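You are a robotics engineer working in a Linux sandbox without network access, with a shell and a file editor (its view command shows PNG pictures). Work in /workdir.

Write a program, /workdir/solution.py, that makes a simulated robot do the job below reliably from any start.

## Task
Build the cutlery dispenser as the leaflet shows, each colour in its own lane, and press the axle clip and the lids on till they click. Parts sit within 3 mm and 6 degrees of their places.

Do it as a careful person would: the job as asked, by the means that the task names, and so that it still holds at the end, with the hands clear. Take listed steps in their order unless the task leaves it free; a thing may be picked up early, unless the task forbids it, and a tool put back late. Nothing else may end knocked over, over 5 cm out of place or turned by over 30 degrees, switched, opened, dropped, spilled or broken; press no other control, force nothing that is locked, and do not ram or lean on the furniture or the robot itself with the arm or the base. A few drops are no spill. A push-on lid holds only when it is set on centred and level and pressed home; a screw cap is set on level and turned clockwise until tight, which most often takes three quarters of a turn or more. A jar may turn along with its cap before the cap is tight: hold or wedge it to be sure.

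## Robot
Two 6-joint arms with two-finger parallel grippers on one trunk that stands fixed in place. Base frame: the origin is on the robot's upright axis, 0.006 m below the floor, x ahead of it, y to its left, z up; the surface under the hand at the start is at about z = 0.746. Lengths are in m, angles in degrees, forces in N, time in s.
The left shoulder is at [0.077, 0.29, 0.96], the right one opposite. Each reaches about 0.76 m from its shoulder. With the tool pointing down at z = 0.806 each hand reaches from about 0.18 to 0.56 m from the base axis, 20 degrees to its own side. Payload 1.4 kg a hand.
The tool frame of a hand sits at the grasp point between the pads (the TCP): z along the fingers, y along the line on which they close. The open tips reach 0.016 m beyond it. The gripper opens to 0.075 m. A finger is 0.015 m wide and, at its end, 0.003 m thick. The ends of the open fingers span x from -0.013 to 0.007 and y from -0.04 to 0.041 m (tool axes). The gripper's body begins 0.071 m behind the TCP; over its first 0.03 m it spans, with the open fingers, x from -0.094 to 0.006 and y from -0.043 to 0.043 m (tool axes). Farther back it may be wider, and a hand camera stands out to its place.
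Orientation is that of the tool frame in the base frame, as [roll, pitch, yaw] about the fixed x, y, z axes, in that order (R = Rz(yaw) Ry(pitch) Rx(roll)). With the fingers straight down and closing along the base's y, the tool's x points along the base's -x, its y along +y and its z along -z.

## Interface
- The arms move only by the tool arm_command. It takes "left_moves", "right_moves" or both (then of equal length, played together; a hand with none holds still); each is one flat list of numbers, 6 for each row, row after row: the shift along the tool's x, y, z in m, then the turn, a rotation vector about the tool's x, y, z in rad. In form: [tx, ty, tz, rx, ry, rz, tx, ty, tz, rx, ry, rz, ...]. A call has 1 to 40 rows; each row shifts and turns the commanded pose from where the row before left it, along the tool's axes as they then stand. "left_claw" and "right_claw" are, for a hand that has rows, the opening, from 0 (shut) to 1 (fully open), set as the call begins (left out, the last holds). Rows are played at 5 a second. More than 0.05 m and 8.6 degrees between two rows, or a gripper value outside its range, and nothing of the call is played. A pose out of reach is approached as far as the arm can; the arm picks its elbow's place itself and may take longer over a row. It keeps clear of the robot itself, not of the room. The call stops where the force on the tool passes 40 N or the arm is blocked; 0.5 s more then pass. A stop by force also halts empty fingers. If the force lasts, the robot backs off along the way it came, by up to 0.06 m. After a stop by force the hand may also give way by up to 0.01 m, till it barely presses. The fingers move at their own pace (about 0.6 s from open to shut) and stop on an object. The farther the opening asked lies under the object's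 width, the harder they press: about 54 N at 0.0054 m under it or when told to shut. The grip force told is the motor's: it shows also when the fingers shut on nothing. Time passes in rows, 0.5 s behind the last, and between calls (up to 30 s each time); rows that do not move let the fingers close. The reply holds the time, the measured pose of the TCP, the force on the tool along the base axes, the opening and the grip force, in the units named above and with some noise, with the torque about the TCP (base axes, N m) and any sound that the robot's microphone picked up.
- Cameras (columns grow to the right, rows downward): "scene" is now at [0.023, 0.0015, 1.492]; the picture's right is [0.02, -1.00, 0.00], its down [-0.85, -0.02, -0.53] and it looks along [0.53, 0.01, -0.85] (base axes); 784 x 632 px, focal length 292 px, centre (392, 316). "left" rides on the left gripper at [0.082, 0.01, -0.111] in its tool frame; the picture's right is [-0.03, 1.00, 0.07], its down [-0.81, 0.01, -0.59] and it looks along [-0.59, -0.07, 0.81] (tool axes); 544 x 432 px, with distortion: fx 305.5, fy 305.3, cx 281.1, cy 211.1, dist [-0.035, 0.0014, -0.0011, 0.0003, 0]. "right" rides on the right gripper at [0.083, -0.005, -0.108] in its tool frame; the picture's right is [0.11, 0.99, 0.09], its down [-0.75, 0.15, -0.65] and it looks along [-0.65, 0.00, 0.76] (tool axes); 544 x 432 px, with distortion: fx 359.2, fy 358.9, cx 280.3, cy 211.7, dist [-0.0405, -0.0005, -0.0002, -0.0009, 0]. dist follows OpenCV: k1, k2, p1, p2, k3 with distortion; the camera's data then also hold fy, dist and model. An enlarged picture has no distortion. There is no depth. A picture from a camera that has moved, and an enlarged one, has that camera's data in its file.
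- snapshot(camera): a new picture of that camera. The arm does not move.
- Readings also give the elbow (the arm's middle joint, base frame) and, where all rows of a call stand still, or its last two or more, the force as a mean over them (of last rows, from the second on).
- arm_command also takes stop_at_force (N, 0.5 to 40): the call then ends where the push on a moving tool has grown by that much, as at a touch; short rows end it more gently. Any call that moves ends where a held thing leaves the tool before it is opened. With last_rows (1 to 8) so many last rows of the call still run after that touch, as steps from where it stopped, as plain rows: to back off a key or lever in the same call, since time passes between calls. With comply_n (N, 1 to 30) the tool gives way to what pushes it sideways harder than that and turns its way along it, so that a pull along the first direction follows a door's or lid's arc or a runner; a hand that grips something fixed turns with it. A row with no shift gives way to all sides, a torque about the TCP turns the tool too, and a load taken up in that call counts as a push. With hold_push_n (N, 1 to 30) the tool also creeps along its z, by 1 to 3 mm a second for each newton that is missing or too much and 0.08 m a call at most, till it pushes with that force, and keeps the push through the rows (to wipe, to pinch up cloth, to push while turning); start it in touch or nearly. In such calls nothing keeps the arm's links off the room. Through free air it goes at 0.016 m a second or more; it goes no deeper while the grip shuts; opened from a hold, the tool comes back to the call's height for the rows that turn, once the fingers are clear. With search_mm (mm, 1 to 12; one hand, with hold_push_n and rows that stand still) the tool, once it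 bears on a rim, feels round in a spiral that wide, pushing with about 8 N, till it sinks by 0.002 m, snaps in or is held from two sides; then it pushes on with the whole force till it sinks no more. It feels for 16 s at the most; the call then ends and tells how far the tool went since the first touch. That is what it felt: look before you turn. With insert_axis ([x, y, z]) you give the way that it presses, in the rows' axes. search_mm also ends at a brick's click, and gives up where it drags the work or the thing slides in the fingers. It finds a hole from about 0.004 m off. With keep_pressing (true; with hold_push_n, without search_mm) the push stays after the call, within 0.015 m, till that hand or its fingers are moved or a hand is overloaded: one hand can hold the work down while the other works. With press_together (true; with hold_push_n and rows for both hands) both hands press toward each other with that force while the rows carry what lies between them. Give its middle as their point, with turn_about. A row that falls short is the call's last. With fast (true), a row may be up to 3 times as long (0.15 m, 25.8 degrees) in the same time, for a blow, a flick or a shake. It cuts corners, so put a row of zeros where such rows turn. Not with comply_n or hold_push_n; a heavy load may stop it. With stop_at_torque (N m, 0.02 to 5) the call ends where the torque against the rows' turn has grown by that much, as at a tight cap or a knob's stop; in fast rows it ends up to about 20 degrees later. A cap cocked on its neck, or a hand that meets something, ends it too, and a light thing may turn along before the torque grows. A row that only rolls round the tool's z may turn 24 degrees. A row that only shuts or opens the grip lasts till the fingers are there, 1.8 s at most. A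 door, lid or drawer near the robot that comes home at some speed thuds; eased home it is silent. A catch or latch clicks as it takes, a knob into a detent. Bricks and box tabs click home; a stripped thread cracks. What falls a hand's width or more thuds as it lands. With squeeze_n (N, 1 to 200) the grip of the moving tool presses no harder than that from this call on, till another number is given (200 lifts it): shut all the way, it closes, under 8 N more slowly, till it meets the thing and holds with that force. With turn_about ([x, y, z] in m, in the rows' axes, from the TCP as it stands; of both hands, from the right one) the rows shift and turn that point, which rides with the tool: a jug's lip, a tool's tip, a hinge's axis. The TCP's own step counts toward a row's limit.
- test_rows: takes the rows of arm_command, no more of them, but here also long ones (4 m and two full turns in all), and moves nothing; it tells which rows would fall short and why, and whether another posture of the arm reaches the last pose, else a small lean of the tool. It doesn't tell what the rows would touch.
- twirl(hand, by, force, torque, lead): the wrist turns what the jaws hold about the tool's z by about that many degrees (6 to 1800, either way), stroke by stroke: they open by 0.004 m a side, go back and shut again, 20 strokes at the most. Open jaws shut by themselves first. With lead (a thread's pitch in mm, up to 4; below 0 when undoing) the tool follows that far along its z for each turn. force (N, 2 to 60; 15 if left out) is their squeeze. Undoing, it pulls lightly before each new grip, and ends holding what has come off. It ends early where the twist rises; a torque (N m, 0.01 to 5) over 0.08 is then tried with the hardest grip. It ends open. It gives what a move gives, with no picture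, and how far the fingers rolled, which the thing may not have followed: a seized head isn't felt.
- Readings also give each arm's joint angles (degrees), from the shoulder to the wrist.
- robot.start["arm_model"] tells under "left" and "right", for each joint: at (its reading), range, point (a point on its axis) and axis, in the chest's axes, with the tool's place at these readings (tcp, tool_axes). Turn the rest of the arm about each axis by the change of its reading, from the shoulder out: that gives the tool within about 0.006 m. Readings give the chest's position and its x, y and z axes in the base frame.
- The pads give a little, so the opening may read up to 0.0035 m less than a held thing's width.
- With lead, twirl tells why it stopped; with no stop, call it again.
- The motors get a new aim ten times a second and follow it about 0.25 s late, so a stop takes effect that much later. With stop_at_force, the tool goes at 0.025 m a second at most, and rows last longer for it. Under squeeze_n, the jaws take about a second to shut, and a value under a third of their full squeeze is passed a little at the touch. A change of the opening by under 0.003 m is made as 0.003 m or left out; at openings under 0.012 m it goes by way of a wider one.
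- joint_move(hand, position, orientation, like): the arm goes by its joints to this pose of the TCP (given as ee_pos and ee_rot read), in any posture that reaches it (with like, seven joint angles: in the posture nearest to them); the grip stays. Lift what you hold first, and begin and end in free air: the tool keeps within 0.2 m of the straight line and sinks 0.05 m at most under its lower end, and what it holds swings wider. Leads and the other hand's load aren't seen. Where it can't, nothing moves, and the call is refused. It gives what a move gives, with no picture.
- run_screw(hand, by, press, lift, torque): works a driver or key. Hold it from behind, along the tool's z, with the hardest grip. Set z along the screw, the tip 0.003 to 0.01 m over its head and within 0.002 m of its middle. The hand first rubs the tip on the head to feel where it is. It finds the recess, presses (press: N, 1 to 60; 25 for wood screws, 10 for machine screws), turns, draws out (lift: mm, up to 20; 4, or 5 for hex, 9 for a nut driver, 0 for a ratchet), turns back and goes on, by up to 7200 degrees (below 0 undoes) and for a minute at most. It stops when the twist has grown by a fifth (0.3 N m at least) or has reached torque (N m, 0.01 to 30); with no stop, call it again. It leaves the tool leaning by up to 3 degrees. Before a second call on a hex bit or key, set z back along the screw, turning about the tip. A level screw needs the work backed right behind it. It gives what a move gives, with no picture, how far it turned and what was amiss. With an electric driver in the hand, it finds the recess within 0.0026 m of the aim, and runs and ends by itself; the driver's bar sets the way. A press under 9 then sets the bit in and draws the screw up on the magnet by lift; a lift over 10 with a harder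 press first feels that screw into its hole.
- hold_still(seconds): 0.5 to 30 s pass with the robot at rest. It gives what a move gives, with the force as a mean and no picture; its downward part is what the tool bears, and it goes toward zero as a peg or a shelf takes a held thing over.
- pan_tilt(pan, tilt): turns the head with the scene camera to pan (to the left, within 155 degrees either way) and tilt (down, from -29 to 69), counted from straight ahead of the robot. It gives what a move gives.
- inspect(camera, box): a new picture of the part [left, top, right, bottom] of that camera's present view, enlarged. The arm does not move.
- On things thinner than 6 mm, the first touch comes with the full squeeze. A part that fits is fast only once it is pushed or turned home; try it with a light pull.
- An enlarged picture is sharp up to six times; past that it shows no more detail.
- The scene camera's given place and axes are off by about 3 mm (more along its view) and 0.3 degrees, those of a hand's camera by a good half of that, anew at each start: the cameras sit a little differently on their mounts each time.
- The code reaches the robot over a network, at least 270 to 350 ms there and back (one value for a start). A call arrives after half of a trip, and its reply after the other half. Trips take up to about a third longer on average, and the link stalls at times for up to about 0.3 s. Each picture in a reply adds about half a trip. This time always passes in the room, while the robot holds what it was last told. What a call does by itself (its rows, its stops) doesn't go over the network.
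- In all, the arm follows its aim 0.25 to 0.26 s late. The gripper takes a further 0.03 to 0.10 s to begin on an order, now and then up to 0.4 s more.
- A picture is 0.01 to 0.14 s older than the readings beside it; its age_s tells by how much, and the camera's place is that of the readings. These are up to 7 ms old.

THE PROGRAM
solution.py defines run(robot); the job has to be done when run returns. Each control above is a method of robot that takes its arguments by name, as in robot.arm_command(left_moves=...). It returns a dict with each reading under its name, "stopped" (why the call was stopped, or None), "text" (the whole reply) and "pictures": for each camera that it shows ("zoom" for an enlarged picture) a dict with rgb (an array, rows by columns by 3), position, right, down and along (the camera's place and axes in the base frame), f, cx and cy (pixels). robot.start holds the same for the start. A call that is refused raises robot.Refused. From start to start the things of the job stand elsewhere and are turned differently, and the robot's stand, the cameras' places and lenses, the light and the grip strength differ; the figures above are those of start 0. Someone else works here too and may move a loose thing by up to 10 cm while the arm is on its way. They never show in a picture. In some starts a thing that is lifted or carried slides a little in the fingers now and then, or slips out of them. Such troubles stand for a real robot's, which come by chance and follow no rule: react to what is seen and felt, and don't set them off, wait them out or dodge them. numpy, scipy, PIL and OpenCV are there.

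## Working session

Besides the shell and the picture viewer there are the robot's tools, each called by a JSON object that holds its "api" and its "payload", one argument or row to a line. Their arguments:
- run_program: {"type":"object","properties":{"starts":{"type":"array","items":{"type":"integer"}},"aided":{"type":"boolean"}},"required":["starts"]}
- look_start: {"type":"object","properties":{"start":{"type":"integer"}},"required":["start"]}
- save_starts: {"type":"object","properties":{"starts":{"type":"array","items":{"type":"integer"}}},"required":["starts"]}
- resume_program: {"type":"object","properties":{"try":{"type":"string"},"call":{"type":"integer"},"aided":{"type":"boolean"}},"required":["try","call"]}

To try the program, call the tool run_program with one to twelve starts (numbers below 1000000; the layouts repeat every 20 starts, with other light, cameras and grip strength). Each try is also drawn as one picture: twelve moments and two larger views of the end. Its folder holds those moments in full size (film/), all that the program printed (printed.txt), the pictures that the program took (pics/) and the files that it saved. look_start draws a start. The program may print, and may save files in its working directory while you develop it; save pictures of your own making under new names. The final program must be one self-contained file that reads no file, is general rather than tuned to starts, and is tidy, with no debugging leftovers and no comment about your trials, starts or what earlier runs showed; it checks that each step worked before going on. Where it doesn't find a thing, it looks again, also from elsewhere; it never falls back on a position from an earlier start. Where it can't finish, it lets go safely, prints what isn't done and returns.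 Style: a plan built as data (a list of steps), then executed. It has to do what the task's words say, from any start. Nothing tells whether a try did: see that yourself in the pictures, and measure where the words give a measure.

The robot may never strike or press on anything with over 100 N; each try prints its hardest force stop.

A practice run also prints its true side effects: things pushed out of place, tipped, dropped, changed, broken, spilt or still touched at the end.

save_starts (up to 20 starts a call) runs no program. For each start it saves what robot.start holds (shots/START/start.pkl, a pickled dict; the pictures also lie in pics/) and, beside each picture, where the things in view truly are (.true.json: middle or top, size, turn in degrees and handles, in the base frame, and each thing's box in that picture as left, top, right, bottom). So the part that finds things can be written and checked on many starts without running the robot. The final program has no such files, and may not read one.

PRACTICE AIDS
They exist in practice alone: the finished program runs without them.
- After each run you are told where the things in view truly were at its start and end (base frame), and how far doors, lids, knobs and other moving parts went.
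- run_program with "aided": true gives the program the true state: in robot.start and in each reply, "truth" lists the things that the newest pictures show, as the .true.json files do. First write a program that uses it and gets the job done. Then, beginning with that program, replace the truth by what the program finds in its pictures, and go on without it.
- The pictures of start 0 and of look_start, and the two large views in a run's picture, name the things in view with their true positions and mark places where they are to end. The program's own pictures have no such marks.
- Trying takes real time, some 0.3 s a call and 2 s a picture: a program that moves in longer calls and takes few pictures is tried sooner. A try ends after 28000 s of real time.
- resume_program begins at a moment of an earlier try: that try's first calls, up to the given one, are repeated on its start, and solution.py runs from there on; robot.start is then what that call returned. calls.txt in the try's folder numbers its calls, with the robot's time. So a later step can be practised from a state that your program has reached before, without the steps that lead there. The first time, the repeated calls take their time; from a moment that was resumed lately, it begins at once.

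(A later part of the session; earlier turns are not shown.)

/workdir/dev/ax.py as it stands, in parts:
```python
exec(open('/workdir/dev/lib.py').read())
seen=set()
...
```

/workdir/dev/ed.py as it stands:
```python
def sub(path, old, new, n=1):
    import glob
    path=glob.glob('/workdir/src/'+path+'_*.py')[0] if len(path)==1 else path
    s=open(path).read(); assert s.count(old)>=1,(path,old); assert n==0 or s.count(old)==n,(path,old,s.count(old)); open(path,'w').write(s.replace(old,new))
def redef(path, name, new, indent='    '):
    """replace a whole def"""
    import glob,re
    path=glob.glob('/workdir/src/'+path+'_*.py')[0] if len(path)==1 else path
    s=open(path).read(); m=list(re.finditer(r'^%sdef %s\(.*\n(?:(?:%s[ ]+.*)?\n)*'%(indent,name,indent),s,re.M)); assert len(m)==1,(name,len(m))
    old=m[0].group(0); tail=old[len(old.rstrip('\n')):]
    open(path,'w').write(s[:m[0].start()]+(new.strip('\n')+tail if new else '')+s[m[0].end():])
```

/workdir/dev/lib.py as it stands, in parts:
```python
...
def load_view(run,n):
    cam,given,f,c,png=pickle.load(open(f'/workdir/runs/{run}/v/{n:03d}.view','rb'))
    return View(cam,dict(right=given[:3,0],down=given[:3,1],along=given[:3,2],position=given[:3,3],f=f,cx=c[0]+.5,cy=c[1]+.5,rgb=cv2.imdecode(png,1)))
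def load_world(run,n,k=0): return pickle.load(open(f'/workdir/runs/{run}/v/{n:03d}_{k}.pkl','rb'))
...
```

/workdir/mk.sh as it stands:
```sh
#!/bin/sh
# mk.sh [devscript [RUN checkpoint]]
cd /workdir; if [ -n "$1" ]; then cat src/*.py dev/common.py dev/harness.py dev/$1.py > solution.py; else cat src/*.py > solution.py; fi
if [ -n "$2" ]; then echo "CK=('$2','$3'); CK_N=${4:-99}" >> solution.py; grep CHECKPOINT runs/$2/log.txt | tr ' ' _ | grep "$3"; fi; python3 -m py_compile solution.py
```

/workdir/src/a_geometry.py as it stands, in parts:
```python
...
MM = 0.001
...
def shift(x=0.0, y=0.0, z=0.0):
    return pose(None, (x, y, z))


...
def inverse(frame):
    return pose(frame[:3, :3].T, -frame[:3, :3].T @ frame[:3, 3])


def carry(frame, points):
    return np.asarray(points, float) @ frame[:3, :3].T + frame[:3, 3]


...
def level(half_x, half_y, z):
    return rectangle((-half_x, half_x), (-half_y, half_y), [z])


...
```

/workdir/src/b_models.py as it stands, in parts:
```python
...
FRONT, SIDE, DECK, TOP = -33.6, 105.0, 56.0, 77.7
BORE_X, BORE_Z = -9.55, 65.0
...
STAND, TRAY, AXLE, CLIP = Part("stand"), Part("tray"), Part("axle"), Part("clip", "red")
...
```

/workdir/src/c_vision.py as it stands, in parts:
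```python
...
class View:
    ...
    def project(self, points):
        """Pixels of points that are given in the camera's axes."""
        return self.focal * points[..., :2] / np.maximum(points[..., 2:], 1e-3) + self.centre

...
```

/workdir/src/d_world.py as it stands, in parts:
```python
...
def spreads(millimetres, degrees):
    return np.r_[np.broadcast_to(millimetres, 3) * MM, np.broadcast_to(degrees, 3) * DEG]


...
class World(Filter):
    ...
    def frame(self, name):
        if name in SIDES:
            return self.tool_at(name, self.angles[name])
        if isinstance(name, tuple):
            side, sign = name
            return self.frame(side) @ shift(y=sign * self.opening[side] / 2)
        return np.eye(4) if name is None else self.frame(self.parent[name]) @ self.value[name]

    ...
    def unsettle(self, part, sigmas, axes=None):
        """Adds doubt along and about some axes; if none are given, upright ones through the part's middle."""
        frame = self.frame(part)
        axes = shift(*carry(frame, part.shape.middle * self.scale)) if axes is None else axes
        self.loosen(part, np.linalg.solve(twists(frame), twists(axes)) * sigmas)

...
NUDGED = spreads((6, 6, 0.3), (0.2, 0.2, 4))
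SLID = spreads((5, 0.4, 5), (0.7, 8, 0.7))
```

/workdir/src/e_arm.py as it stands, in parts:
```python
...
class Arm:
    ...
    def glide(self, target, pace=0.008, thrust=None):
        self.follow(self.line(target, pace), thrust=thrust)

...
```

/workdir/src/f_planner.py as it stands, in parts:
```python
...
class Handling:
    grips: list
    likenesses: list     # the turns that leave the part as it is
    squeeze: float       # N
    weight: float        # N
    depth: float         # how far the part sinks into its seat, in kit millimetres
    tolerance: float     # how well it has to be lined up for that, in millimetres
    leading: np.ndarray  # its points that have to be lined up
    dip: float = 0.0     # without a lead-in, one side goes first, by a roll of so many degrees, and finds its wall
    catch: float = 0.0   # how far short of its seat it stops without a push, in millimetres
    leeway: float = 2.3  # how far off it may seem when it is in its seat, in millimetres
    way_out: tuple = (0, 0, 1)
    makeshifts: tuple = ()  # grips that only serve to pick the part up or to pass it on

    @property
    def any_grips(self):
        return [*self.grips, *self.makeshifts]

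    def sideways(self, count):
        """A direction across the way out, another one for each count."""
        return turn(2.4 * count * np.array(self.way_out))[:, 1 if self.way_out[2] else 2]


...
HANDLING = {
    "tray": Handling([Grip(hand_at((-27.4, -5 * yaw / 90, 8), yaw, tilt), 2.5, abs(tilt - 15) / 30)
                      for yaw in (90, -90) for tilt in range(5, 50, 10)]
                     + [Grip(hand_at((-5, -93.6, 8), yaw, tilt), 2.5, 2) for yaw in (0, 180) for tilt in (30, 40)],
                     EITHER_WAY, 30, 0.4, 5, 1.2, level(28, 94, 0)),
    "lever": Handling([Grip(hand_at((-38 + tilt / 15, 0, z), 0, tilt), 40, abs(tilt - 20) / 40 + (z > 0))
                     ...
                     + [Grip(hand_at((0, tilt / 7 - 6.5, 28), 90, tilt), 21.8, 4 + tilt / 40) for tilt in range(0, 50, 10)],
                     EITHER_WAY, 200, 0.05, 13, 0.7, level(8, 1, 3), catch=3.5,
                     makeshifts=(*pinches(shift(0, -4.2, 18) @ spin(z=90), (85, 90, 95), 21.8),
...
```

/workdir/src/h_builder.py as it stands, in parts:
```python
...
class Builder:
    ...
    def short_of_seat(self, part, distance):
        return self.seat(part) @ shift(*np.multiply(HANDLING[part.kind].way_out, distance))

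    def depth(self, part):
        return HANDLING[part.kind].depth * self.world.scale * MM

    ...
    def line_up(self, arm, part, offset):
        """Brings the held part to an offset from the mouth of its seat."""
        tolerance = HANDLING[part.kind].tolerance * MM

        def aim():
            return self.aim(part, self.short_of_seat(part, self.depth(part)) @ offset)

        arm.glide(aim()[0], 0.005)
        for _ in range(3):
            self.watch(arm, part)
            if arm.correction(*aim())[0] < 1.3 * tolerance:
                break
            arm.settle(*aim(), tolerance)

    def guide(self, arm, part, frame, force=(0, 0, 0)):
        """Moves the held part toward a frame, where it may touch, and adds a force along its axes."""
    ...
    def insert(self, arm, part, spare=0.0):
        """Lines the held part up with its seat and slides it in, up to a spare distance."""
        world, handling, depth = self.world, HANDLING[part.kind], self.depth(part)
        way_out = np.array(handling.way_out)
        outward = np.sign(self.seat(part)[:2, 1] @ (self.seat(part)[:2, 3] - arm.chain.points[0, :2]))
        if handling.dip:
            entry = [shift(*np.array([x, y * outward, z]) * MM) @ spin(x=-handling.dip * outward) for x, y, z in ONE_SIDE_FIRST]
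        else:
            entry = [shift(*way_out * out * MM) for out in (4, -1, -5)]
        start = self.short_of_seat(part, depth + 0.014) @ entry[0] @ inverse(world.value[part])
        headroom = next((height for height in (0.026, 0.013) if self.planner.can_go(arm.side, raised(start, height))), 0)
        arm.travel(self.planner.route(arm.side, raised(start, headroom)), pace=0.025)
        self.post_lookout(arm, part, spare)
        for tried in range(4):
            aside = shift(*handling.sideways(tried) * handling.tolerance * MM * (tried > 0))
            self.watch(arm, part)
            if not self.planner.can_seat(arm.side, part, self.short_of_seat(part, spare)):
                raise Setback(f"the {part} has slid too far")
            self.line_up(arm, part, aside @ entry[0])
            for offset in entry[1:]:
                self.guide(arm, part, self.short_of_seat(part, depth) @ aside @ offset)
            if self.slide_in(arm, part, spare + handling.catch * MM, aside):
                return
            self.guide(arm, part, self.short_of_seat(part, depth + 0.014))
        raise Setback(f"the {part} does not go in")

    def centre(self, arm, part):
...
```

```bash
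cd /workdir && cat > tmp/e.py <<'E'
exec(open('dev/ed.py').read())
sub('f','''    way_out: tuple = (0, 0, 1)
''','''    berth: float = 0.0   # how far to the left it keeps, clear of a wall, until it is lined up, in millimetres
    way_out: tuple = (0, 0, 1)
''')
sub('f','level(8, 1, 3), catch=3.5,','level(8, 1, 3), catch=3.5, berth=4,')
sub('h','''        tolerance = HANDLING[part.kind].tolerance * MM

        def aim():
            return self.aim(part, self.short_of_seat(part, self.depth(part)) @ offset)

        arm.glide(aim()[0], 0.005)
''','''        tolerance = HANDLING[part.kind].tolerance * MM

        def aim(berth=0.0):
            return self.aim(part, self.short_of_seat(part, self.depth(part)) @ offset @ shift(y=berth * MM))

        arm.glide(aim(HANDLING[part.kind].berth)[0], 0.005)
''')
sub('h','''        start = self.short_of_seat(part, depth + 0.014) @ entry[0] @ inverse(world.value[part])
''','''        start = self.aim(part, self.short_of_seat(part, depth + 0.014) @ entry[0] @ shift(y=2 * handling.berth * MM))[0]
''')
sub('h','''            self.guide(arm, part, self.short_of_seat(part, depth + 0.014))
''','''            self.guide(arm, part, self.short_of_seat(part, depth + 0.014))
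            world.unsettle(part, SLID / 2, arm.tool)
''')
sub('d','SLID = spreads((5, 0.4, 5), (0.7, 8, 0.7))','SLID = spreads((5, 0.4, 5), (0.5, 8, 0.5))')
E
python3 tmp/e.py && ./mk.sh try1
```

```text
(no output)
```

{"api": "run_program", "payload": {
  "starts": [56,60,62,64,70,73,74,75],
  "aided": true
}}

```text
start 56: the program ran to its end; ended at 1713 s after 947 calls; force stops 0; side effects: none; picture: runs/034_start56/film.png
truly, at the start (base frame, m): dispenser stand middle [0.584, -0.013, 0.785], turned -96.0 degrees; catch tray middle [0.358, -0.262, 0.766], turned 87.0 degrees; green lever middle [0.402, 0.209, 0.772], turned -92.0 degrees; green magazine middle [0.559, 0.183, 0.808], turned -91.0 degrees; orange lever middle [0.413, 0.281, 0.772], turned -114.0 degrees; orange magazine middle [0.572, 0.333, 0.808], turned 81.0 degrees; blue lever middle [0.409, 0.347, 0.772], turned -108.0 degrees; blue magazine middle [0.56, 0.245, 0.808], turned 85.0 degrees; lever axle middle [0.418, -0.292, 0.772], turned 177.0 degrees; green magazine lid middle [0.528, -0.292, 0.763], turned 82.0 degrees; orange magazine lid middle [0.544, -0.218, 0.763], turned -93.0 degrees; blue magazine lid middle [0.527, -0.368, 0.763], turned 78.0 degrees; axle clip middle [0.374, -0.382, 0.776], turned 93.0 degrees; axle board middle [0.478, -0.295, 0.76], turned -93.0 degrees; magazine board middle [0.514, 0.27, 0.756], turned -96.0 degrees
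truly, at the end (base frame, m): dispenser stand middle [0.584, -0.014, 0.785], turned -96.0 degrees; catch tray middle [0.476, -0.012, 0.765], turned -96.0 degrees; green lever middle [0.518, 0.047, 0.818], turned -95.0 degrees; green magazine middle [0.642, 0.035, 0.854], turned -96.0 degrees; orange lever middle [0.512, -0.015, 0.818], turned -95.0 degrees; orange magazine middle [0.636, -0.028, 0.854], turned 84.0 degrees; blue lever middle [0.506, -0.078, 0.818], turned -95.0 degrees; blue magazine middle [0.63, -0.091, 0.854], turned 84.0 degrees; lever axle middle [0.527, -0.029, 0.81], turned -5.0 degrees; green magazine lid middle [0.642, 0.035, 0.907], turned -96.0 degrees; orange magazine lid middle [0.636, -0.028, 0.907], turned -96.0 degrees; blue magazine lid middle [0.63, -0.091, 0.907], turned 84.0 degrees; axle clip middle [0.538, 0.087, 0.822], turned 83.0 degrees; axle board middle [0.479, -0.295, 0.76], turned -93.0 degrees
snap on the clip: the clip does not go in
snap on the clip: the clip is not in its place
snap on the clip: the clip is not in its place
put in the green magazine: the green magazine is not in the hand as it was
press on the orange lid: the right arm is not where it was sent
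press on the orange lid: the left arm does not reach
The dispenser is built.

start 60: the program ran to its end; ended at 1469 s after 784 calls; force stops 0; side effects: none; picture: runs/034_start60/film.png
truly, at the start (base frame, m): dispenser stand middle [0.579, -0.052, 0.784], turned -93.0 degrees; catch tray middle [0.344, -0.275, 0.765], turned 91.0 degrees; green lever middle [0.366, 0.265, 0.772], turned -90.0 degrees; green magazine middle [0.535, 0.403, 0.808], turned 76.0 degrees; orange lever middle [0.382, 0.351, 0.772], turned -120.0 degrees; orange magazine middle [0.533, 0.329, 0.808], turned -97.0 degrees; blue lever middle [0.39, 0.439, 0.772], turned -97.0 degrees; blue magazine middle [0.519, 0.236, 0.808], turned 73.0 degrees; lever axle middle [0.406, -0.303, 0.771], turned 0.0 degrees; green magazine lid middle [0.529, -0.303, 0.762], turned -98.0 degrees; orange magazine lid middle [0.522, -0.218, 0.762], turned -91.0 degrees; blue magazine lid middle [0.511, -0.371, 0.762], turned -95.0 degrees; axle clip middle [0.328, -0.403, 0.775], turned 96.0 degrees; axle board middle [0.467, -0.303, 0.759], turned -90.0 degrees; magazine board middle [0.483, 0.328, 0.755], turned -101.0 degrees
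truly, at the end (base frame, m): dispenser stand middle [0.58, -0.043, 0.784], turned -94.0 degrees; catch tray middle [0.473, -0.044, 0.764], turned 86.0 degrees; green lever middle [0.512, 0.016, 0.817], turned -94.0 degrees; green magazine middle [0.637, 0.007, 0.853], turned 86.0 degrees; orange lever middle [0.508, -0.047, 0.817], turned -94.0 degrees; orange magazine middle [0.633, -0.056, 0.853], turned -94.0 degrees; blue lever middle [0.504, -0.11, 0.817], turned -94.0 degrees; blue magazine middle [0.629, -0.119, 0.853], turned 86.0 degrees; lever axle middle [0.524, -0.06, 0.808], turned -4.0 degrees; green magazine lid middle [0.637, 0.007, 0.906], turned -93.0 degrees; orange magazine lid middle [0.633, -0.056, 0.906], turned -94.0 degrees; blue magazine lid middle [0.629, -0.119, 0.906], turned -94.0 degrees; axle clip middle [0.532, 0.056, 0.821], turned -94.0 degrees; magazine board middle [0.486, 0.332, 0.755], turned -102.0 degrees; axle board middle [0.467, -0.303, 0.759], turned -90.0 degrees
snap on the clip: the right arm is not where it was sent
snap on the clip: the clip does not go in
The dispenser is built.

start 62: the program ran to its end; ended at 1203 s after 616 calls; force stops 0; side effects: none; picture: runs/034_start62/film.png
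truly, at the start (base frame, m): dispenser stand middle [0.554, 0.014, 0.772], turned -81.0 degrees; catch tray middle [0.342, -0.284, 0.752], turned 87.0 degrees; green lever middle [0.356, 0.379, 0.758], turned -100.0 degrees; green magazine middle [0.535, 0.222, 0.798], turned -60.0 degrees; orange lever middle [0.375, 0.195, 0.758], turned -84.0 degrees; orange magazine middle [0.517, 0.383, 0.798], turned -74.0 degrees; blue lever middle [0.365, 0.255, 0.758], turned -74.0 degrees; blue magazine middle [0.523, 0.303, 0.798], turned -70.0 degrees; lever axle middle [0.408, -0.317, 0.758], turned 177.0 degrees; green magazine lid middle [0.547, -0.323, 0.749], turned -84.0 degrees; orange magazine lid middle [0.536, -0.247, 0.749], turned 99.0 degrees; blue magazine lid middle [0.543, -0.415, 0.749], turned 89.0 degrees; axle clip middle [0.337, -0.405, 0.763], turned 97.0 degrees; axle board middle [0.474, -0.32, 0.746], turned -93.0 degrees; magazine board middle [0.479, 0.29, 0.74], turned -84.0 degrees
truly, at the end (base frame, m): dispenser stand middle [0.554, 0.014, 0.772], turned -81.0 degrees; catch tray middle [0.437, -0.015, 0.751], turned 99.0 degrees; green lever middle [0.468, 0.061, 0.808], turned -81.0 degrees; green magazine middle [0.602, 0.082, 0.848], turned -81.0 degrees; orange lever middle [0.479, -0.007, 0.808], turned -81.0 degrees; orange magazine middle [0.613, 0.014, 0.848], turned -81.0 degrees; blue lever middle [0.49, -0.075, 0.808], turned -81.0 degrees; blue magazine middle [0.624, -0.054, 0.848], turned -81.0 degrees; lever axle middle [0.496, -0.005, 0.799], turned -171.0 degrees; green magazine lid middle [0.602, 0.082, 0.905], turned -81.0 degrees; orange magazine lid middle [0.613, 0.014, 0.905], turned 99.0 degrees; blue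 magazine lid middle [0.624, -0.054, 0.905], turned 99.0 degrees; axle clip middle [0.478, 0.108, 0.813], turned 99.0 degrees; axle board middle [0.474, -0.32, 0.746], turned -93.0 degrees; magazine board middle [0.479, 0.29, 0.74], turned -84.0 degrees
put in the blue lever: no clear way for the right arm
The dispenser is built.

start 64: the program ran to its end; ended at 1266 s after 648 calls; force stops 0; side effects: none; picture: runs/034_start64/film.png
truly, at the start (base frame, m): dispenser stand middle [0.625, -0.034, 0.778], turned -96.0 degrees; catch tray middle [0.337, -0.259, 0.76], turned 88.0 degrees; green lever middle [0.434, 0.347, 0.765], turned -100.0 degrees; green magazine middle [0.606, 0.308, 0.801], turned 79.0 degrees; orange lever middle [0.422, 0.243, 0.765], turned -127.0 degrees; orange magazine middle [0.583, 0.244, 0.801], turned 87.0 degrees; blue lever middle [0.411, 0.175, 0.765], turned -89.0 degrees; blue magazine middle [0.577, 0.17, 0.801], turned 83.0 degrees; lever axle middle [0.398, -0.288, 0.765], turned 178.0 degrees; green magazine lid middle [0.521, -0.218, 0.757], turned 89.0 degrees; orange magazine lid middle [0.507, -0.299, 0.757], turned 83.0 degrees; blue magazine lid middle [0.524, -0.375, 0.757], turned 85.0 degrees; axle clip middle [0.33, -0.365, 0.769], turned 91.0 degrees; axle board middle [0.458, -0.29, 0.754], turned -92.0 degrees; magazine board middle [0.528, 0.244, 0.749], turned -101.0 degrees
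truly, at the end (base frame, m): dispenser stand middle [0.626, -0.034, 0.778], turned -96.0 degrees; catch tray middle [0.518, -0.03, 0.759], turned 84.0 degrees; green lever middle [0.561, 0.027, 0.811], turned -96.0 degrees; green magazine middle [0.684, 0.013, 0.847], turned 84.0 degrees; orange lever middle [0.554, -0.035, 0.811], turned -96.0 degrees; orange magazine middle [0.677, -0.049, 0.847], turned 84.0 degrees; blue lever middle [0.547, -0.097, 0.811], turned -97.0 degrees; blue magazine middle [0.67, -0.111, 0.847], turned 84.0 degrees; lever axle middle [0.57, -0.036, 0.802], turned 174.0 degrees; green magazine lid middle [0.684, 0.013, 0.899], turned -96.0 degrees; orange magazine lid middle [0.677, -0.049, 0.899], turned 84.0 degrees; blue magazine lid middle [0.67, -0.111, 0.899], turned 84.0 degrees; axle clip middle [0.581, 0.067, 0.815], turned 85.0 degrees; axle board middle [0.457, -0.29, 0.754], turned -92.0 degrees
truly, parts that move: brown carton back bottom flap turns from 90 (shut) to 0 (open) degrees: 0 at the start, 0 to 0 on the way, 0 at the end; brown carton right bottom flap turns from 90 (shut) to 0 (open) degrees: -0 at the start, -0 to -0 on the way, -0 at the end
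The dispenser is built.

start 70: the program ran to its end; ended at 1241 s after 655 calls; force stops 0; side effects: none; picture: runs/034_start70/film.png
truly, at the start (base frame, m): dispenser stand middle [0.601, 0.034, 0.785], turned -96.0 degrees; catch tray middle [0.341, -0.248, 0.766], turned 86.0 degrees; green lever middle [0.406, 0.406, 0.773], turned -89.0 degrees; green magazine middle [0.602, 0.337, 0.81], turned 83.0 degrees; orange lever middle [0.414, 0.303, 0.773], turned -94.0 degrees; orange magazine middle [0.6, 0.243, 0.81], turned -86.0 degrees; blue lever middle [0.416, 0.247, 0.773], turned -94.0 degrees; blue magazine middle [0.598, 0.395, 0.81], turned 83.0 degrees; lever axle middle [0.404, -0.278, 0.772], turned 178.0 degrees; green magazine lid middle [0.517, -0.286, 0.763], turned -103.0 degrees; orange magazine lid middle [0.528, -0.215, 0.763], turned -104.0 degrees; blue magazine lid middle [0.516, -0.369, 0.763], turned 90.0 degrees; axle clip middle [0.331, -0.361, 0.776], turned 91.0 degrees; axle board middle [0.467, -0.28, 0.76], turned -92.0 degrees; magazine board middle [0.53, 0.321, 0.756], turned -86.0 degrees
truly, at the end (base frame, m): dispenser stand middle [0.601, 0.034, 0.785], turned -96.0 degrees; catch tray middle [0.488, 0.037, 0.765], turned 84.0 degrees; green lever middle [0.532, 0.097, 0.82], turned -95.0 degrees; green magazine middle [0.66, 0.084, 0.857], turned 84.0 degrees; orange lever middle [0.526, 0.033, 0.82], turned -96.0 degrees; orange magazine middle [0.654, 0.019, 0.857], turned -96.0 degrees; blue lever middle [0.519, -0.033, 0.82], turned -95.0 degrees; blue magazine middle [0.648, -0.046, 0.857], turned 84.0 degrees; lever axle middle [0.543, 0.029, 0.811], turned 174.0 degrees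; green magazine lid middle [0.66, 0.084, 0.912], turned 84.0 degrees; orange magazine lid middle [0.654, 0.019, 0.912], turned -96.0 degrees; blue magazine lid middle [0.648, -0.046, 0.912], turned 85.0 degrees; axle clip middle [0.554, 0.139, 0.824], turned 84.0 degrees; axle board middle [0.467, -0.28, 0.76], turned -92.0 degrees; magazine board middle [0.531, 0.32, 0.756], turned -86.0 degrees
The dispenser is built.

start 73: the program ran to its end; ended at 1341 s after 711 calls; force stops 0; side effects: none; picture: runs/034_start73/film.png
truly, at the start (base frame, m): dispenser stand middle [0.606, 0.053, 0.78], turned -92.0 degrees; catch tray middle [0.344, -0.208, 0.76], turned 91.0 degrees; green lever middle [0.389, 0.321, 0.765], turned -111.0 degrees; green magazine middle [0.541, 0.229, 0.804], turned -100.0 degrees; orange lever middle [0.377, 0.246, 0.765], turned -111.0 degrees; orange magazine middle [0.562, 0.295, 0.804], turned -108.0 degrees; blue lever middle [0.43, 0.4, 0.765], turned -89.0 degrees; blue magazine middle [0.571, 0.394, 0.804], turned -98.0 degrees; lever axle middle [0.41, -0.236, 0.766], turned -179.0 degrees; green magazine lid middle [0.549, -0.151, 0.757], turned 89.0 degrees; orange magazine lid middle [0.547, -0.327, 0.757], turned 84.0 degrees; blue magazine lid middle [0.545, -0.225, 0.757], turned 89.0 degrees; axle clip middle [0.33, -0.344, 0.77], turned 93.0 degrees; axle board middle [0.475, -0.235, 0.754], turned -89.0 degrees; magazine board middle [0.506, 0.319, 0.748], turned -99.0 degrees
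truly, at the end (base frame, m): dispenser stand middle [0.606, 0.053, 0.78], turned -92.0 degrees; catch tray middle [0.491, 0.048, 0.759], turned 88.0 degrees; green lever middle [0.532, 0.113, 0.815], turned -92.0 degrees; green magazine middle [0.665, 0.109, 0.854], turned -92.0 degrees; orange lever middle [0.53, 0.047, 0.815], turned -92.0 degrees; orange magazine middle [0.662, 0.042, 0.854], turned -92.0 degrees; blue lever middle [0.527, -0.022, 0.815], turned -92.0 degrees; blue magazine middle [0.661, -0.025, 0.854], turned -91.0 degrees; lever axle middle [0.547, 0.046, 0.806], turned 178.0 degrees; green magazine lid middle [0.665, 0.109, 0.91], turned 88.0 degrees; orange magazine lid middle [0.662, 0.042, 0.91], turned -92.0 degrees; blue magazine lid middle [0.661, -0.025, 0.91], turned 89.0 degrees; axle clip middle [0.55, 0.158, 0.819], turned 89.0 degrees; magazine board middle [0.508, 0.314, 0.748], turned -98.0 degrees
truly, parts that move: brown carton back bottom flap turns from 90 (shut) to 0 (open) degrees: 0 at the start, 0 to 0 on the way, 0 at the end
The dispenser is built.

start 74: the program ran to its end; ended at 1498 s after 827 calls; force stops 0; side effects: none; picture: runs/034_start74/film.png
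truly, at the start (base frame, m): dispenser stand middle [0.528, -0.128, 0.788], turned -99.0 degrees; catch tray middle [0.375, -0.356, 0.767], turned 78.0 degrees; green lever middle [0.391, 0.257, 0.772], turned -112.0 degrees; green magazine middle [0.541, 0.177, 0.814], turned 82.0 degrees; orange lever middle [0.393, 0.184, 0.772], turned -107.0 degrees; orange magazine middle [0.55, 0.088, 0.814], turned -91.0 degrees; blue lever middle [0.387, 0.098, 0.772], turned -89.0 degrees; blue magazine middle [0.538, 0.254, 0.814], turned 73.0 degrees; lever axle middle [0.426, -0.392, 0.774], turned 171.0 degrees; green magazine lid middle [0.549, -0.42, 0.764], turned -101.0 degrees; orange magazine lid middle [0.588, -0.311, 0.764], turned 82.0 degrees; blue magazine lid middle [0.54, -0.512, 0.764], turned 80.0 degrees; axle clip middle [0.356, -0.473, 0.778], turned 71.0 degrees; magazine board middle [0.493, 0.192, 0.754], turned -92.0 degrees; axle board middle [0.494, -0.402, 0.761], turned -99.0 degrees
truly, at the end (base frame, m): dispenser stand middle [0.529, -0.127, 0.788], turned -100.0 degrees; catch tray middle [0.407, -0.115, 0.766], turned -99.0 degrees; green lever middle [0.46, -0.053, 0.825], turned -100.0 degrees; green magazine middle [0.598, -0.077, 0.866], turned 81.0 degrees; orange lever middle [0.447, -0.123, 0.825], turned -100.0 degrees; orange magazine middle [0.586, -0.147, 0.866], turned -99.0 degrees; blue lever middle [0.435, -0.193, 0.825], turned -100.0 degrees; blue magazine middle [0.574, -0.218, 0.866], turned -100.0 degrees; lever axle middle [0.465, -0.127, 0.816], turned 170.0 degrees; green magazine lid middle [0.598, -0.077, 0.926], turned -99.0 degrees; orange magazine lid middle [0.586, -0.147, 0.926], turned 81.0 degrees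; blue magazine lid middle [0.574, -0.218, 0.926], turned 80.0 degrees; axle clip middle [0.485, -0.01, 0.83], turned 80.0 degrees; axle board middle [0.494, -0.402, 0.761], turned -99.0 degrees
put in the orange lever: the orange lever is not where it was
put in the orange lever: the left arm is not where it was sent
put in the orange lever: the left arm is not where it was sent
put in the orange lever: the left arm is not where it was sent
The dispenser is built.

start 75: the program ran to its end; ended at 1293 s after 678 calls; force stops 0; side effects: none; picture: runs/034_start75/film.png
truly, at the start (base frame, m): dispenser stand middle [0.608, -0.041, 0.789], turned -86.0 degrees; catch tray middle [0.402, -0.328, 0.769], turned 92.0 degrees; green lever middle [0.461, 0.439, 0.774], turned -102.0 degrees; green magazine middle [0.57, 0.293, 0.812], turned 73.0 degrees; orange lever middle [0.426, 0.355, 0.774], turned -98.0 degrees; orange magazine middle [0.598, 0.36, 0.812], turned 82.0 degrees; blue lever middle [0.403, 0.269, 0.774], turned -95.0 degrees; blue magazine middle [0.554, 0.196, 0.812], turned 68.0 degrees; lever axle middle [0.468, -0.354, 0.775], turned -178.0 degrees; green magazine lid middle [0.581, -0.276, 0.766], turned 93.0 degrees; orange magazine lid middle [0.589, -0.43, 0.766], turned 81.0 degrees; blue magazine lid middle [0.58, -0.353, 0.766], turned 90.0 degrees; axle clip middle [0.399, -0.461, 0.779], turned 95.0 degrees; magazine board middle [0.531, 0.303, 0.758], turned -109.0 degrees; axle board middle [0.531, -0.35, 0.763], turned -88.0 degrees
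truly, at the end (base frame, m): dispenser stand middle [0.608, -0.041, 0.789], turned -86.0 degrees; catch tray middle [0.496, -0.059, 0.768], turned -86.0 degrees; green lever middle [0.529, 0.01, 0.823], turned -86.0 degrees; green magazine middle [0.658, 0.019, 0.861], turned 94.0 degrees; orange lever middle [0.534, -0.055, 0.823], turned -86.0 degrees; orange magazine middle [0.663, -0.047, 0.861], turned -86.0 degrees; blue lever middle [0.538, -0.122, 0.823], turned -86.0 degrees; blue magazine middle [0.669, -0.112, 0.861], turned -86.0 degrees; lever axle middle [0.55, -0.054, 0.814], turned 4.0 degrees; green magazine lid middle [0.658, 0.019, 0.916], turned 94.0 degrees; orange magazine lid middle [0.663, -0.047, 0.916], turned 94.0 degrees; blue magazine lid middle [0.669, -0.112, 0.916], turned 94.0 degrees; axle clip middle [0.543, 0.054, 0.827], turned 94.0 degrees; axle board middle [0.522, -0.347, 0.763], turned -88.0 degrees
The dispenser is built.
```

```bash
cd /workdir && ./st 034 | cut -c1-600 && for r in 56 60; do grep -E 'found axle' runs/034_start$r/log.txt; done; grep -h 'found axle' runs/03*/log.txt | sed -E 's/ +/ /g' | cut -d'[' -f2 | cut -d' ' -f1-4 | tr '\n' '|'
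```

```text
== 034_start56
 66 tray; 156 lev; 253 lev; 330 lev; 430 axle; 543 clip; 734 ! the clip does not go in; 792 ! the clip is not in its place; 863 ! the clip is not in its place; 926 mag;1005 mag;1076 mag;1152 ! the green magazine is not in the hand as it was;1234 lid;1263 HO;1363 lid;1422 ! the right arm is not where it was sent;1428 HO;1458 ! the left arm does not reach;1580 lid;1710 SAY The dispenser is built.;1710 end;
== 034_start60
 67 tray; 147 lev; 218 lev; 307 lev; 409 axle; 579 clip; 644 ! the right arm is not where it was sent; 790 ! the clip does not go in; 884 mag; 968 mag;1056 mag;1140 lid;1268 lid;1368 lid;1467 SAY The dispenser is built.;1467 end;
== 034_start62
 67 tray; 131 lev; 223 lev; 305 lev; 320 ! no clear way for the right arm; 407 axle; 542 clip; 609 mag; 689 mag; 778 mag; 870 lid; 998 lid;1102 lid;1201 SAY The dispenser is built.;1201 end;
== 034_start64
 71 tray; 147 lev; 217 lev; 292 lev; 420 axle; 566 clip; 691 mag; 767 mag; 840 mag; 902 lid; 933 HO;1040 lid;1148 lid;1263 SAY The dispenser is built.;1263 end;
== 034_start70
 64 tray; 123 lev; 226 lev; 296 lev; 384 axle; 520 clip; 642 mag; 731 mag; 801 mag; 865 lid; 895 HO;1022 lid;1139 lid;1239 SAY The dispenser is built.;1239 end;
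== 034_start73
 65 tray; 136 lev; 219 lev; 298 lev; 397 axle; 507 clip; 650 mag; 768 mag; 860 mag; 969 lid;1077 lid;1106 HO;1227 lid;1339 SAY The dispenser is built.;1339 end;
== 034_start74
 66 tray; 135 lev; 224 lev; 246 ! the orange lever is not where it was; 275 ! the left arm is not where it was sent; 299 ! the left arm is not where it was sent; 323 ! the left arm is not where it was sent; 400 lev; 505 axle; 660 clip; 729 mag; 763 HO; 865 mag; 950 mag;1022 lid;1116 lid;1382 lid;1496 SAY The dispenser is built.;1496 end;
== 034_start75
 63 tray; 135 lev; 226 lev; 299 lev; 393 axle; 525 clip; 599 mag; 634 HO; 731 mag; 771 HO; 878 TEXT ["right hand out of reach, approached as far as the arm can: row 1 (row 1: the arm can't take that p; 881 mag; 958 lid;1077 lid;1182 lid;1291 SAY The dispenser is built.;1291 end;
 543    found axle [-0.4 -1.1 -1.3 -0.5  0.5  0.3]
 579    found axle [-0.  -0.9  0.5  0.3  1.   0.2]
-0.7 -1. -0.3 0.7|-0.4 -0.1 -0.7 -0.5|-0.5 0. -0.8 -0.6|-0.2 -0.3 -0.5 -0.1|-0.1 -0.1 -1.1 -1.|-0. -0.3 -0.7 -0.6|-0.8 1.8 -1.8 0.|-0.7 1.3 -1.2 0.2|-0.4 -1.1 -1.3 -0.5|-0. -0.9 0.5 0.3|-0.6 0. -0.6 -1.|-0.3 0. -1. 1.3| 0.3 -0.5 -1.4|-0.5 -0.5 -0.4 -0.2|-1. 0.2 -0.9 -0.3|-0.8 -0.1 -0.4 -1.5|
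```

```bash
cd /workdir && ./lg 034_start56 600 926 'fit #|settled|fingers' | sed -E 's/mv (.) [0-9]+ /\1 /; s/ sd .*//; s/ tip.*rot//; s/F \[[^]]*\] //' | cut -c1-70 | head -64 | paste - - ; ./lg 034_start60 579 720 'fit #|settled|fingers' | sed -E 's/mv (.) [0-9]+ /\1 /; s/ sd .*//; s/ tip.*rot//' | cut -c1-70 | tail -n +10 | paste - -
```

```text
 600 r [1.4 1.9 20.8 0.1 -0.7 -0.1]	 602 r [0.9 1.2 17.2 -0.2 -0.4 -0.1]
 604 r [0.2 0.4 17 -0.4 -0.3 0]	 604 watch [-2.1 0.8 17.8 -0.3 0.6 0.1]
 607 r [0.1 1.6 19.1 0 0 -0.3]	 608 r [-0.1 0.3 13.4 -0.5 0.1 -0.5]
 610 r [1.3 0.2 18.6 -0.6 -0.3 -0.3]	 612 r [-0.3 -0.9 17.3 -0.4 0.1 -0.8]
 614 r [-1.2 -0.9 16.5 -0.1 0.3 -1.2]	 615 r [-0.8 -0.6 17 -0.1 0.2 -1.1]
 615 watch [-1 -1.4 16.1 -0.3 -0.4 -1.2]	 618 r [-0.2 -1.1 17 -0.6 -0.6 -0.8]
 620 r [0.6 2 17.4 0.4 -0.7 -0.9]	 622 r [0.4 0.7 17.4 -0.3 -0.7 -0.4]
 623 r [-0.1 0.1 17 -0.6 -0.6 -0.4]	 625 r T0 [1.1 1.6 13.8 -0.4 -0.7 -0.3]
 627 r T0 [1 1 8.3 -0.8 -0.6 -0.2]	 627 slide_in right clip 0.0035 [0 0 0]
 628 r T0 [1.5 1.3 7.7 -0.7 -0.7 -0.3]	 630 r T1 [1.3 1.1 7.2 -0.6 -0.5 -0.5]
 632 r T2 [0.9 0.5 6.8 -1.1 -0.5 0]	 633 r T2 [1.3 0.2 6.6 -1.1 -0.5 -0.1]
 635 r T2 [0.3 1.6 6.4 -1.1 -0.3 0]	 637 r T4 [2.2 -2.1 6.4 -1.4 -0.9 -1.3]
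 637 watch [2.2 1 8.2 -0.8 -1.4 -1.2]	 640 r T0 [-3.4 0.7 25 -0.2 0.2 0.4]
 640 watch [-3.7 -1.9 22.9 -0.6 0.6 0.4]	 643 r [-1.4 2.2 13 -0.1 0.2 -0.1]
 643 watch [-0.4 1.9 13.4 0 0 -0.1]	 646 r [-0.9 -1.2 14.9 -0.6 0 -0.5]
 648 r [0 -0.2 20.5 -0.2 -0.3 -0.5]	 649 r [-0.5 -0.1 18.1 0.1 -0.2 -0.9]
 651 r [-0.5 -0.5 18 -0.2 -0.2 -0.7]	 651 watch [-0.1 -0.3 18.1 -0.1 -0.4 -0.6]
 654 r T0 [1.3 1.2 13.7 0.2 -0.6 -0.8]	 656 r T0 [0.7 0.3 9.2 -0.9 -0.3 0.1]
 656 slide_in right clip 0.0035 [0 -1 0]	 657 r T0 [0.9 0.5 8.8 -0.8 -0.4 0.1]
 659 r T1 [0.7 0.5 8.1 -0.6 -0.3 -0.1]	 661 r T2 [0.5 0.5 7.7 -0.5 -0.2 -0.5]
 662 r T2 [1.2 -0.5 7.7 -0.5 -0.3 -0.6]	 664 r T3 [0 0.7 7.2 -0.6 -0.1 -0.2]
 666 r T4 [1.2 -1.7 7.4 -1 -0.5 -0.7]	 666 watch [0.9 0.6 8.4 -0.7 -0.8 -0.6]
 669 r T0 [-2.3 3.1 28.4 0.4 0.1 0.1]	 669 watch [-2.8 1.7 26.1 0.2 0.8 0.1]
 672 r [0.4 4.8 15.7 0.2 0.1 0]	 672 watch [1.1 4.4 15.6 0.3 0 0]
 675 r [2.2 2 16.4 -0.5 -0.4 -0.1]	 677 r [0.1 -1 13.8 -1.3 0.2 -0.2]
 678 r [0.3 -0.7 14.6 -1 0.2 -0.4]	 680 r [0.3 -0.8 15.1 -1 0.2 -0.5]
 682 r [0.8 0.7 18.8 -0.5 0.1 -0.7]	 683 r [-0.2 -1.2 14.9 -1 0.3 -0.7]
 683 watch [0.3 -1.1 15.1 -1 -0.1 -0.7]	 686 r [1.7 1.2 22 0 -0.6 -1]
 688 r [0.9 0 17.7 -0.2 -0.4 -1]	 688 watch [0.7 -0.2 17.8 -0.2 -0.5 -1]
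 691 r T0 [1.3 0.5 9 -0.3 -0.4 -1]	 693 r T0 [1.3 0.2 9 -0.9 -0.4 -0.3]
 693 slide_in right clip 0.0035 [1 0 0]	 694 r T0 [1.7 1 8.7 -0.8 -0.4 -0.4]
 696 r T1 [1.8 1.1 8.4 -0.8 -0.4 -0.4]	 698 r T2 [1.5 1.5 7.9 -0.9 -0.4 -0.4]
 597 r F [3 0 0] 	 600 r F [0 -2 1] 
 602 r F [0 0 2] 	 605 r F [0 -1 2] 
 606 r F [2 -2 -2] 	 606 close_on right clip grip([0 -1 28] z[0 0.64 -0.77] c5.0)
 608 lift right	 609 r T0 F [0 0 -2] [-169 -475.3 -39.1 0.8 -0.2 -168.8]
 611 r T0 F [0 -1 -2] [-169.6 -475.2 -24.6 0.5 -0.1 -168.9]	 613 r T0 F [0 -1 -1] [-169.3 -475.1 -5.8 1 -0.2 -168.8]
 613 insert right clip	 626 r F [-6 -4 0] [2.1 6.4 30.1 -0.2 0.2 -0.6]
 626 post_lookout right clip 0.0000	 632 l F [0 0 3] 
 632 watch [-0.5 8.1 30.8 -0.1 0.3 -0.3]	 635 r F [8 5 0] [0.5 5.4 16.8 -0.1 -0.1 0]
 635 watch [1.5 3.1 15.4 -0.5 -0.1 -0.1]	 639 r F [5 4 -1] [-0.8 -0.8 15.3 -1.4 0.3 -0.3]
 641 r F [6 5 0] [0.3 0.1 18.1 -1.1 0 -0.5]	 642 r F [1 3 2] [-1.9 -1.5 11.1 -1.5 0.6 -0.6]
 644 r F [4 2 -1] [3.1 1.2 30.8 -0.2 -1.9 0.4]	 644 SAY snap on the clip: the right arm is not where it was sent
 644 recover	 647 r T0 F [0 0 -2] [3.7 -18.7 67 -0.1 -2.2 0]
 647 snap_on clip	 647 fetch clip
 647 insert right clip	 650 r F [-4 -3 0] [2.3 7.1 32 0.3 -0.4 -0.5]
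 650 post_lookout right clip 0.0000	 651 l F [2 -3 1] 
 651 watch [3 6.4 32.7 -0.4 -0.5 -0.8]	 655 r F [7 4 1] [-3.8 2.9 13.5 -0.6 0.5 -0.3]
 655 watch [-4.5 3.4 12.1 -0.6 0.5 -0.3]	 659 r F [0 0 -2] [-2.6 -1.8 10.6 -2 -0.2 -0.3]
 661 r F [5 4 -1] [1.3 -0.6 17.2 -1.6 -1.4 -0.3]	 662 r F [3 2 -1] [0.2 0.4 17.6 -1.3 -1 -0.4]
 662 watch [0.4 -0.1 17.4 -1.6 -1.1 -0.5]	 666 r T0 F [-2 -2 0] [0.7 0.7 11.9 -1.6 -0.6 -1]
 668 r T0 F [-2 0 0] [0.1 1.1 7.3 -1.6 -0.3 -0.8]	 668 slide_in right clip 0.0035 [0 0 0]
 670 r T0 F [-4 -1 3] [0.6 1 6.8 -1.7 -0.5 -0.5]	 671 r T1 F [-8 -5 4] [0.4 0.8 6 -1.8 -0.4 -0.4]
 673 r T1 F [-2 -1 6] [0.1 0.8 5.8 -1.8 -0.3 -0.3]	 675 r T2 F [-6 -2 6] [1.2 -0.1 5.6 -1.9 -0.7 0.1]
 676 r T2 F [-2 -2 6] [-2 3.1 5.9 -0.9 -0.3 1.2]	 678 r T3 F [0 0 8] [0.5 -0.2 5.2 -1.2 -0.3 0.8]
 678 watch [0.7 2.2 8.2 -0.5 -0.7 1]	 683 r T0 F [-1 0 -2] [0.2 1.1 26.2 0.3 0 0.2]
 683 watch [-0.3 -1 22.7 -1.1 0.4 0.2]	 686 r F [7 4 -1] [-0.2 2.5 16.8 -0.1 0.2 -0.1]
 686 watch [0.4 1.9 16.2 -0.3 0.1 -0.1]	 689 r F [6 4 1] [-1.9 -0.5 14.4 -0.7 0.3 0.2]
 691 r F [5 3 -1] [-1.8 -2.3 13.7 -1.2 0.1 0.5]	 692 r F [7 4 0] [1.6 0.6 19.2 -0.4 -0.4 -0.3]
 694 r F [2 1 1] [-3.4 -2.8 10.1 -1.2 0.8 -0.3]	 696 r F [4 2 -2] [2.7 1.8 20.5 -0.1 -0.7 -0.6]
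 698 r F [-3 -1 1] [-0.9 -0.8 14.9 -0.7 0.1 -0.5]	 698 watch [-0.1 0 16.3 -0.5 -0.1 -0.4]
 701 r T0 F [-2 -2 0] [0 -0.5 13.3 -0.7 -0.2 -0.2]	 702 r T0 F [-7 -4 1] [0.6 -0.4 8.9 -0.9 0 -0.3]
 702 slide_in right clip 0.0035 [0 -1 0]	 704 r T0 F [-4 -4 2] [0.7 0.4 8.6 -0.8 0 -0.1]
 706 r T1 F [-7 -4 4] [0.2 0.7 7.9 -0.7 0.2 -0.1]	 708 r T2 F [-5 -3 5] [0 0.9 7.3 -0.7 0.4 -0.3]
 709 r T2 F [-6 -2 6] [1.2 -0.2 7 -0.9 0.4 -0.5]	 711 r T2 F [2 -1 8] [-1.1 2.7 7.1 -0.2 0.9 -0.1]
 713 r T4 F [-4 0 6] [-1.5 -0.8 5.9 -0.6 0.9 0]	 713 watch [0.2 0.9 8.5 -0.1 0.4 0.1]
 718 r T0 F [1 1 -2] [-1.2 -1.1 24.3 -0.5 0.2 0]	 718 watch [-0.5 -3.2 26.1 -1.6 0 0]
```

```bash
cd /workdir && ./lg 034_start56 560 926 | grep -E 'fit #.* clip' | awk '{print $1,$3}' | uniq | tr '\n' ' '; cat vw; cat dev/mont.py | head -20
```

```text
560 #128 562 #129 590 #130 594 #132 604 #134 615 #136 637 #138 640 #139 643 #141 651 #143 666 #145 669 #146 672 #148 683 #150 688 #152 703 #154 706 #155 709 #157 714 #159 730 #161 741 #162 745 #164 756 #166 768 #168 792 #170 800 #172 805 #174 816 #176 828 #178 863 #180 871 #181 876 #183 887 #185 899 #187 #!/bin/sh
cd /workdir/dev; python3 v1.py "$@"
import sys,cv2,numpy as np
def mont(out,files,cols=2,gamma=.7,w=None):
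    I=[cv2.imread(f) if isinstance(f,str) else f for f in files]
    h0,w0=I[0].shape[:2]
    if w: h0=int(h0*w/w0); w0=w
    I=[cv2.resize(i,(w0,h0),interpolation=cv2.INTER_AREA) for i in I]
    while len(I)%cols: I.append(I[0]*0)
    M=np.vstack([np.hstack(I[i:i+cols]) for i in range(0,len(I),cols)])
    cv2.imwrite(out,(255*(M/255.)**gamma).astype('uint8'))
if __name__=='__main__':
    mont(sys.argv[1],sys.argv[4:],int(sys.argv[2]),w=int(sys.argv[3]) or None)
```

```bash
cd /workdir && cat > dev/crop.py <<'E'
# crop.py RUN n... : crops round the clip's seat in the left camera's pictures
exec(open('/workdir/dev/lib.py').read())
run=sys.argv[1]; R=[]
for n in map(int,sys.argv[3:]):
    _,w=load_world(run,n,2)
    v=next(v for v in (load_view(run,n+k) for k in range(3)) if v.camera==sys.argv[2])
    c=v.project(carry(inverse(w.frame(v.camera+' camera'))@w.frame(STAND),np.array([BORE_X,SIDE+5,BORE_Z])*w.scale*MM)).astype(int)
    im=cv2.getRectSubPix(v.rgb[...,::-1].copy(),(110,90),(int(c[0]),int(c[1]))); im=cv2.resize(im,None,fx=3.5,fy=3.5,interpolation=cv2.INTER_CUBIC)
    im=(255*(im/255.)**.6).astype('uint8'); cv2.putText(im,str(n),(5,20),0,.7,(0,255,255),2); R.append(im)
while len(R)%4: R.append(R[0]*0)
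cv2.imwrite('/workdir/tmp/m.jpg',np.vstack([np.hstack(R[i:i+4]) for i in range(0,len(R),4)]))
E
python3 dev/crop.py 034_start56 left 130 136 138 139 145 146 154 155 161 162 170 187
```

```text
(no output)
```

View /workdir/tmp/m.jpg

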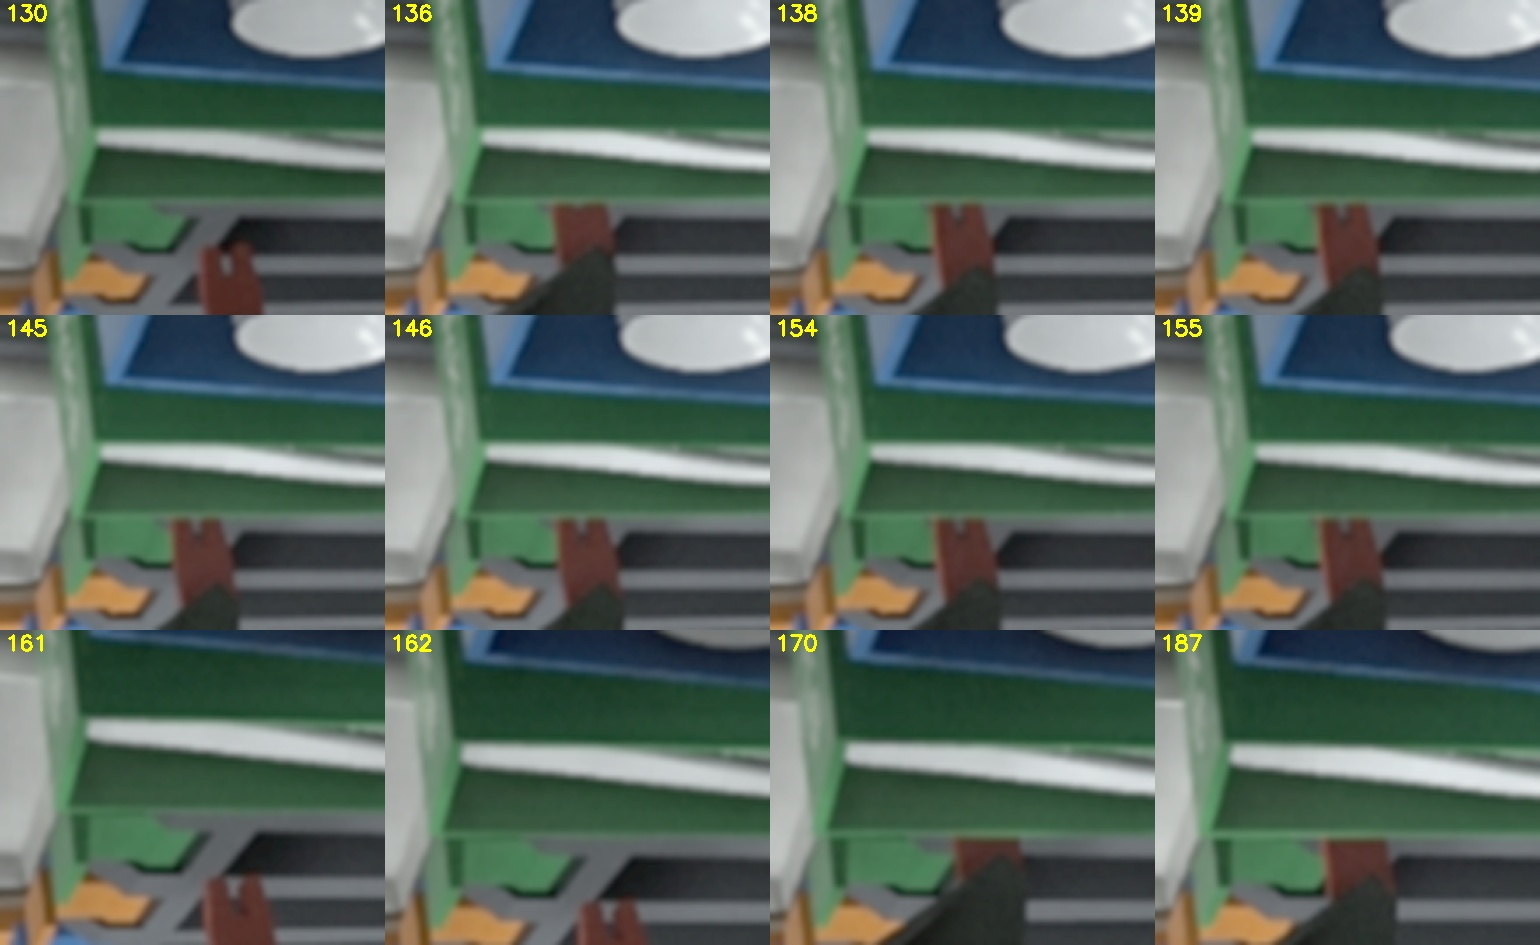

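```bash
cd /workdir && ./lg 034_start60 626 884 | grep -E 'fit #.* clip' | awk '{print $1,$3}' | uniq | tr '\n' ' '; N=$(./lg 034_start60 626 884 | grep -E 'fit #.* clip' | awk '{print substr($3,2)}' | uniq | sed -n '1p;5p;6p;7p;10p;11p;14p;15p;18p;19p;22p;$p'); python3 dev/crop.py 034_start60 left $N
```

```text
632 #135 635 #137 651 #139 655 #141 662 #143 678 #145 683 #147 686 #149 698 #151 713 #153 718 #155 722 #157 730 #159 736 #161 757 #163 762 #165 765 #167 770 #169 785 #171 797 #173 802 #175 808 #177 818 #179 844 #181 849 #183 852 #185 864 #187 869 #189 
```

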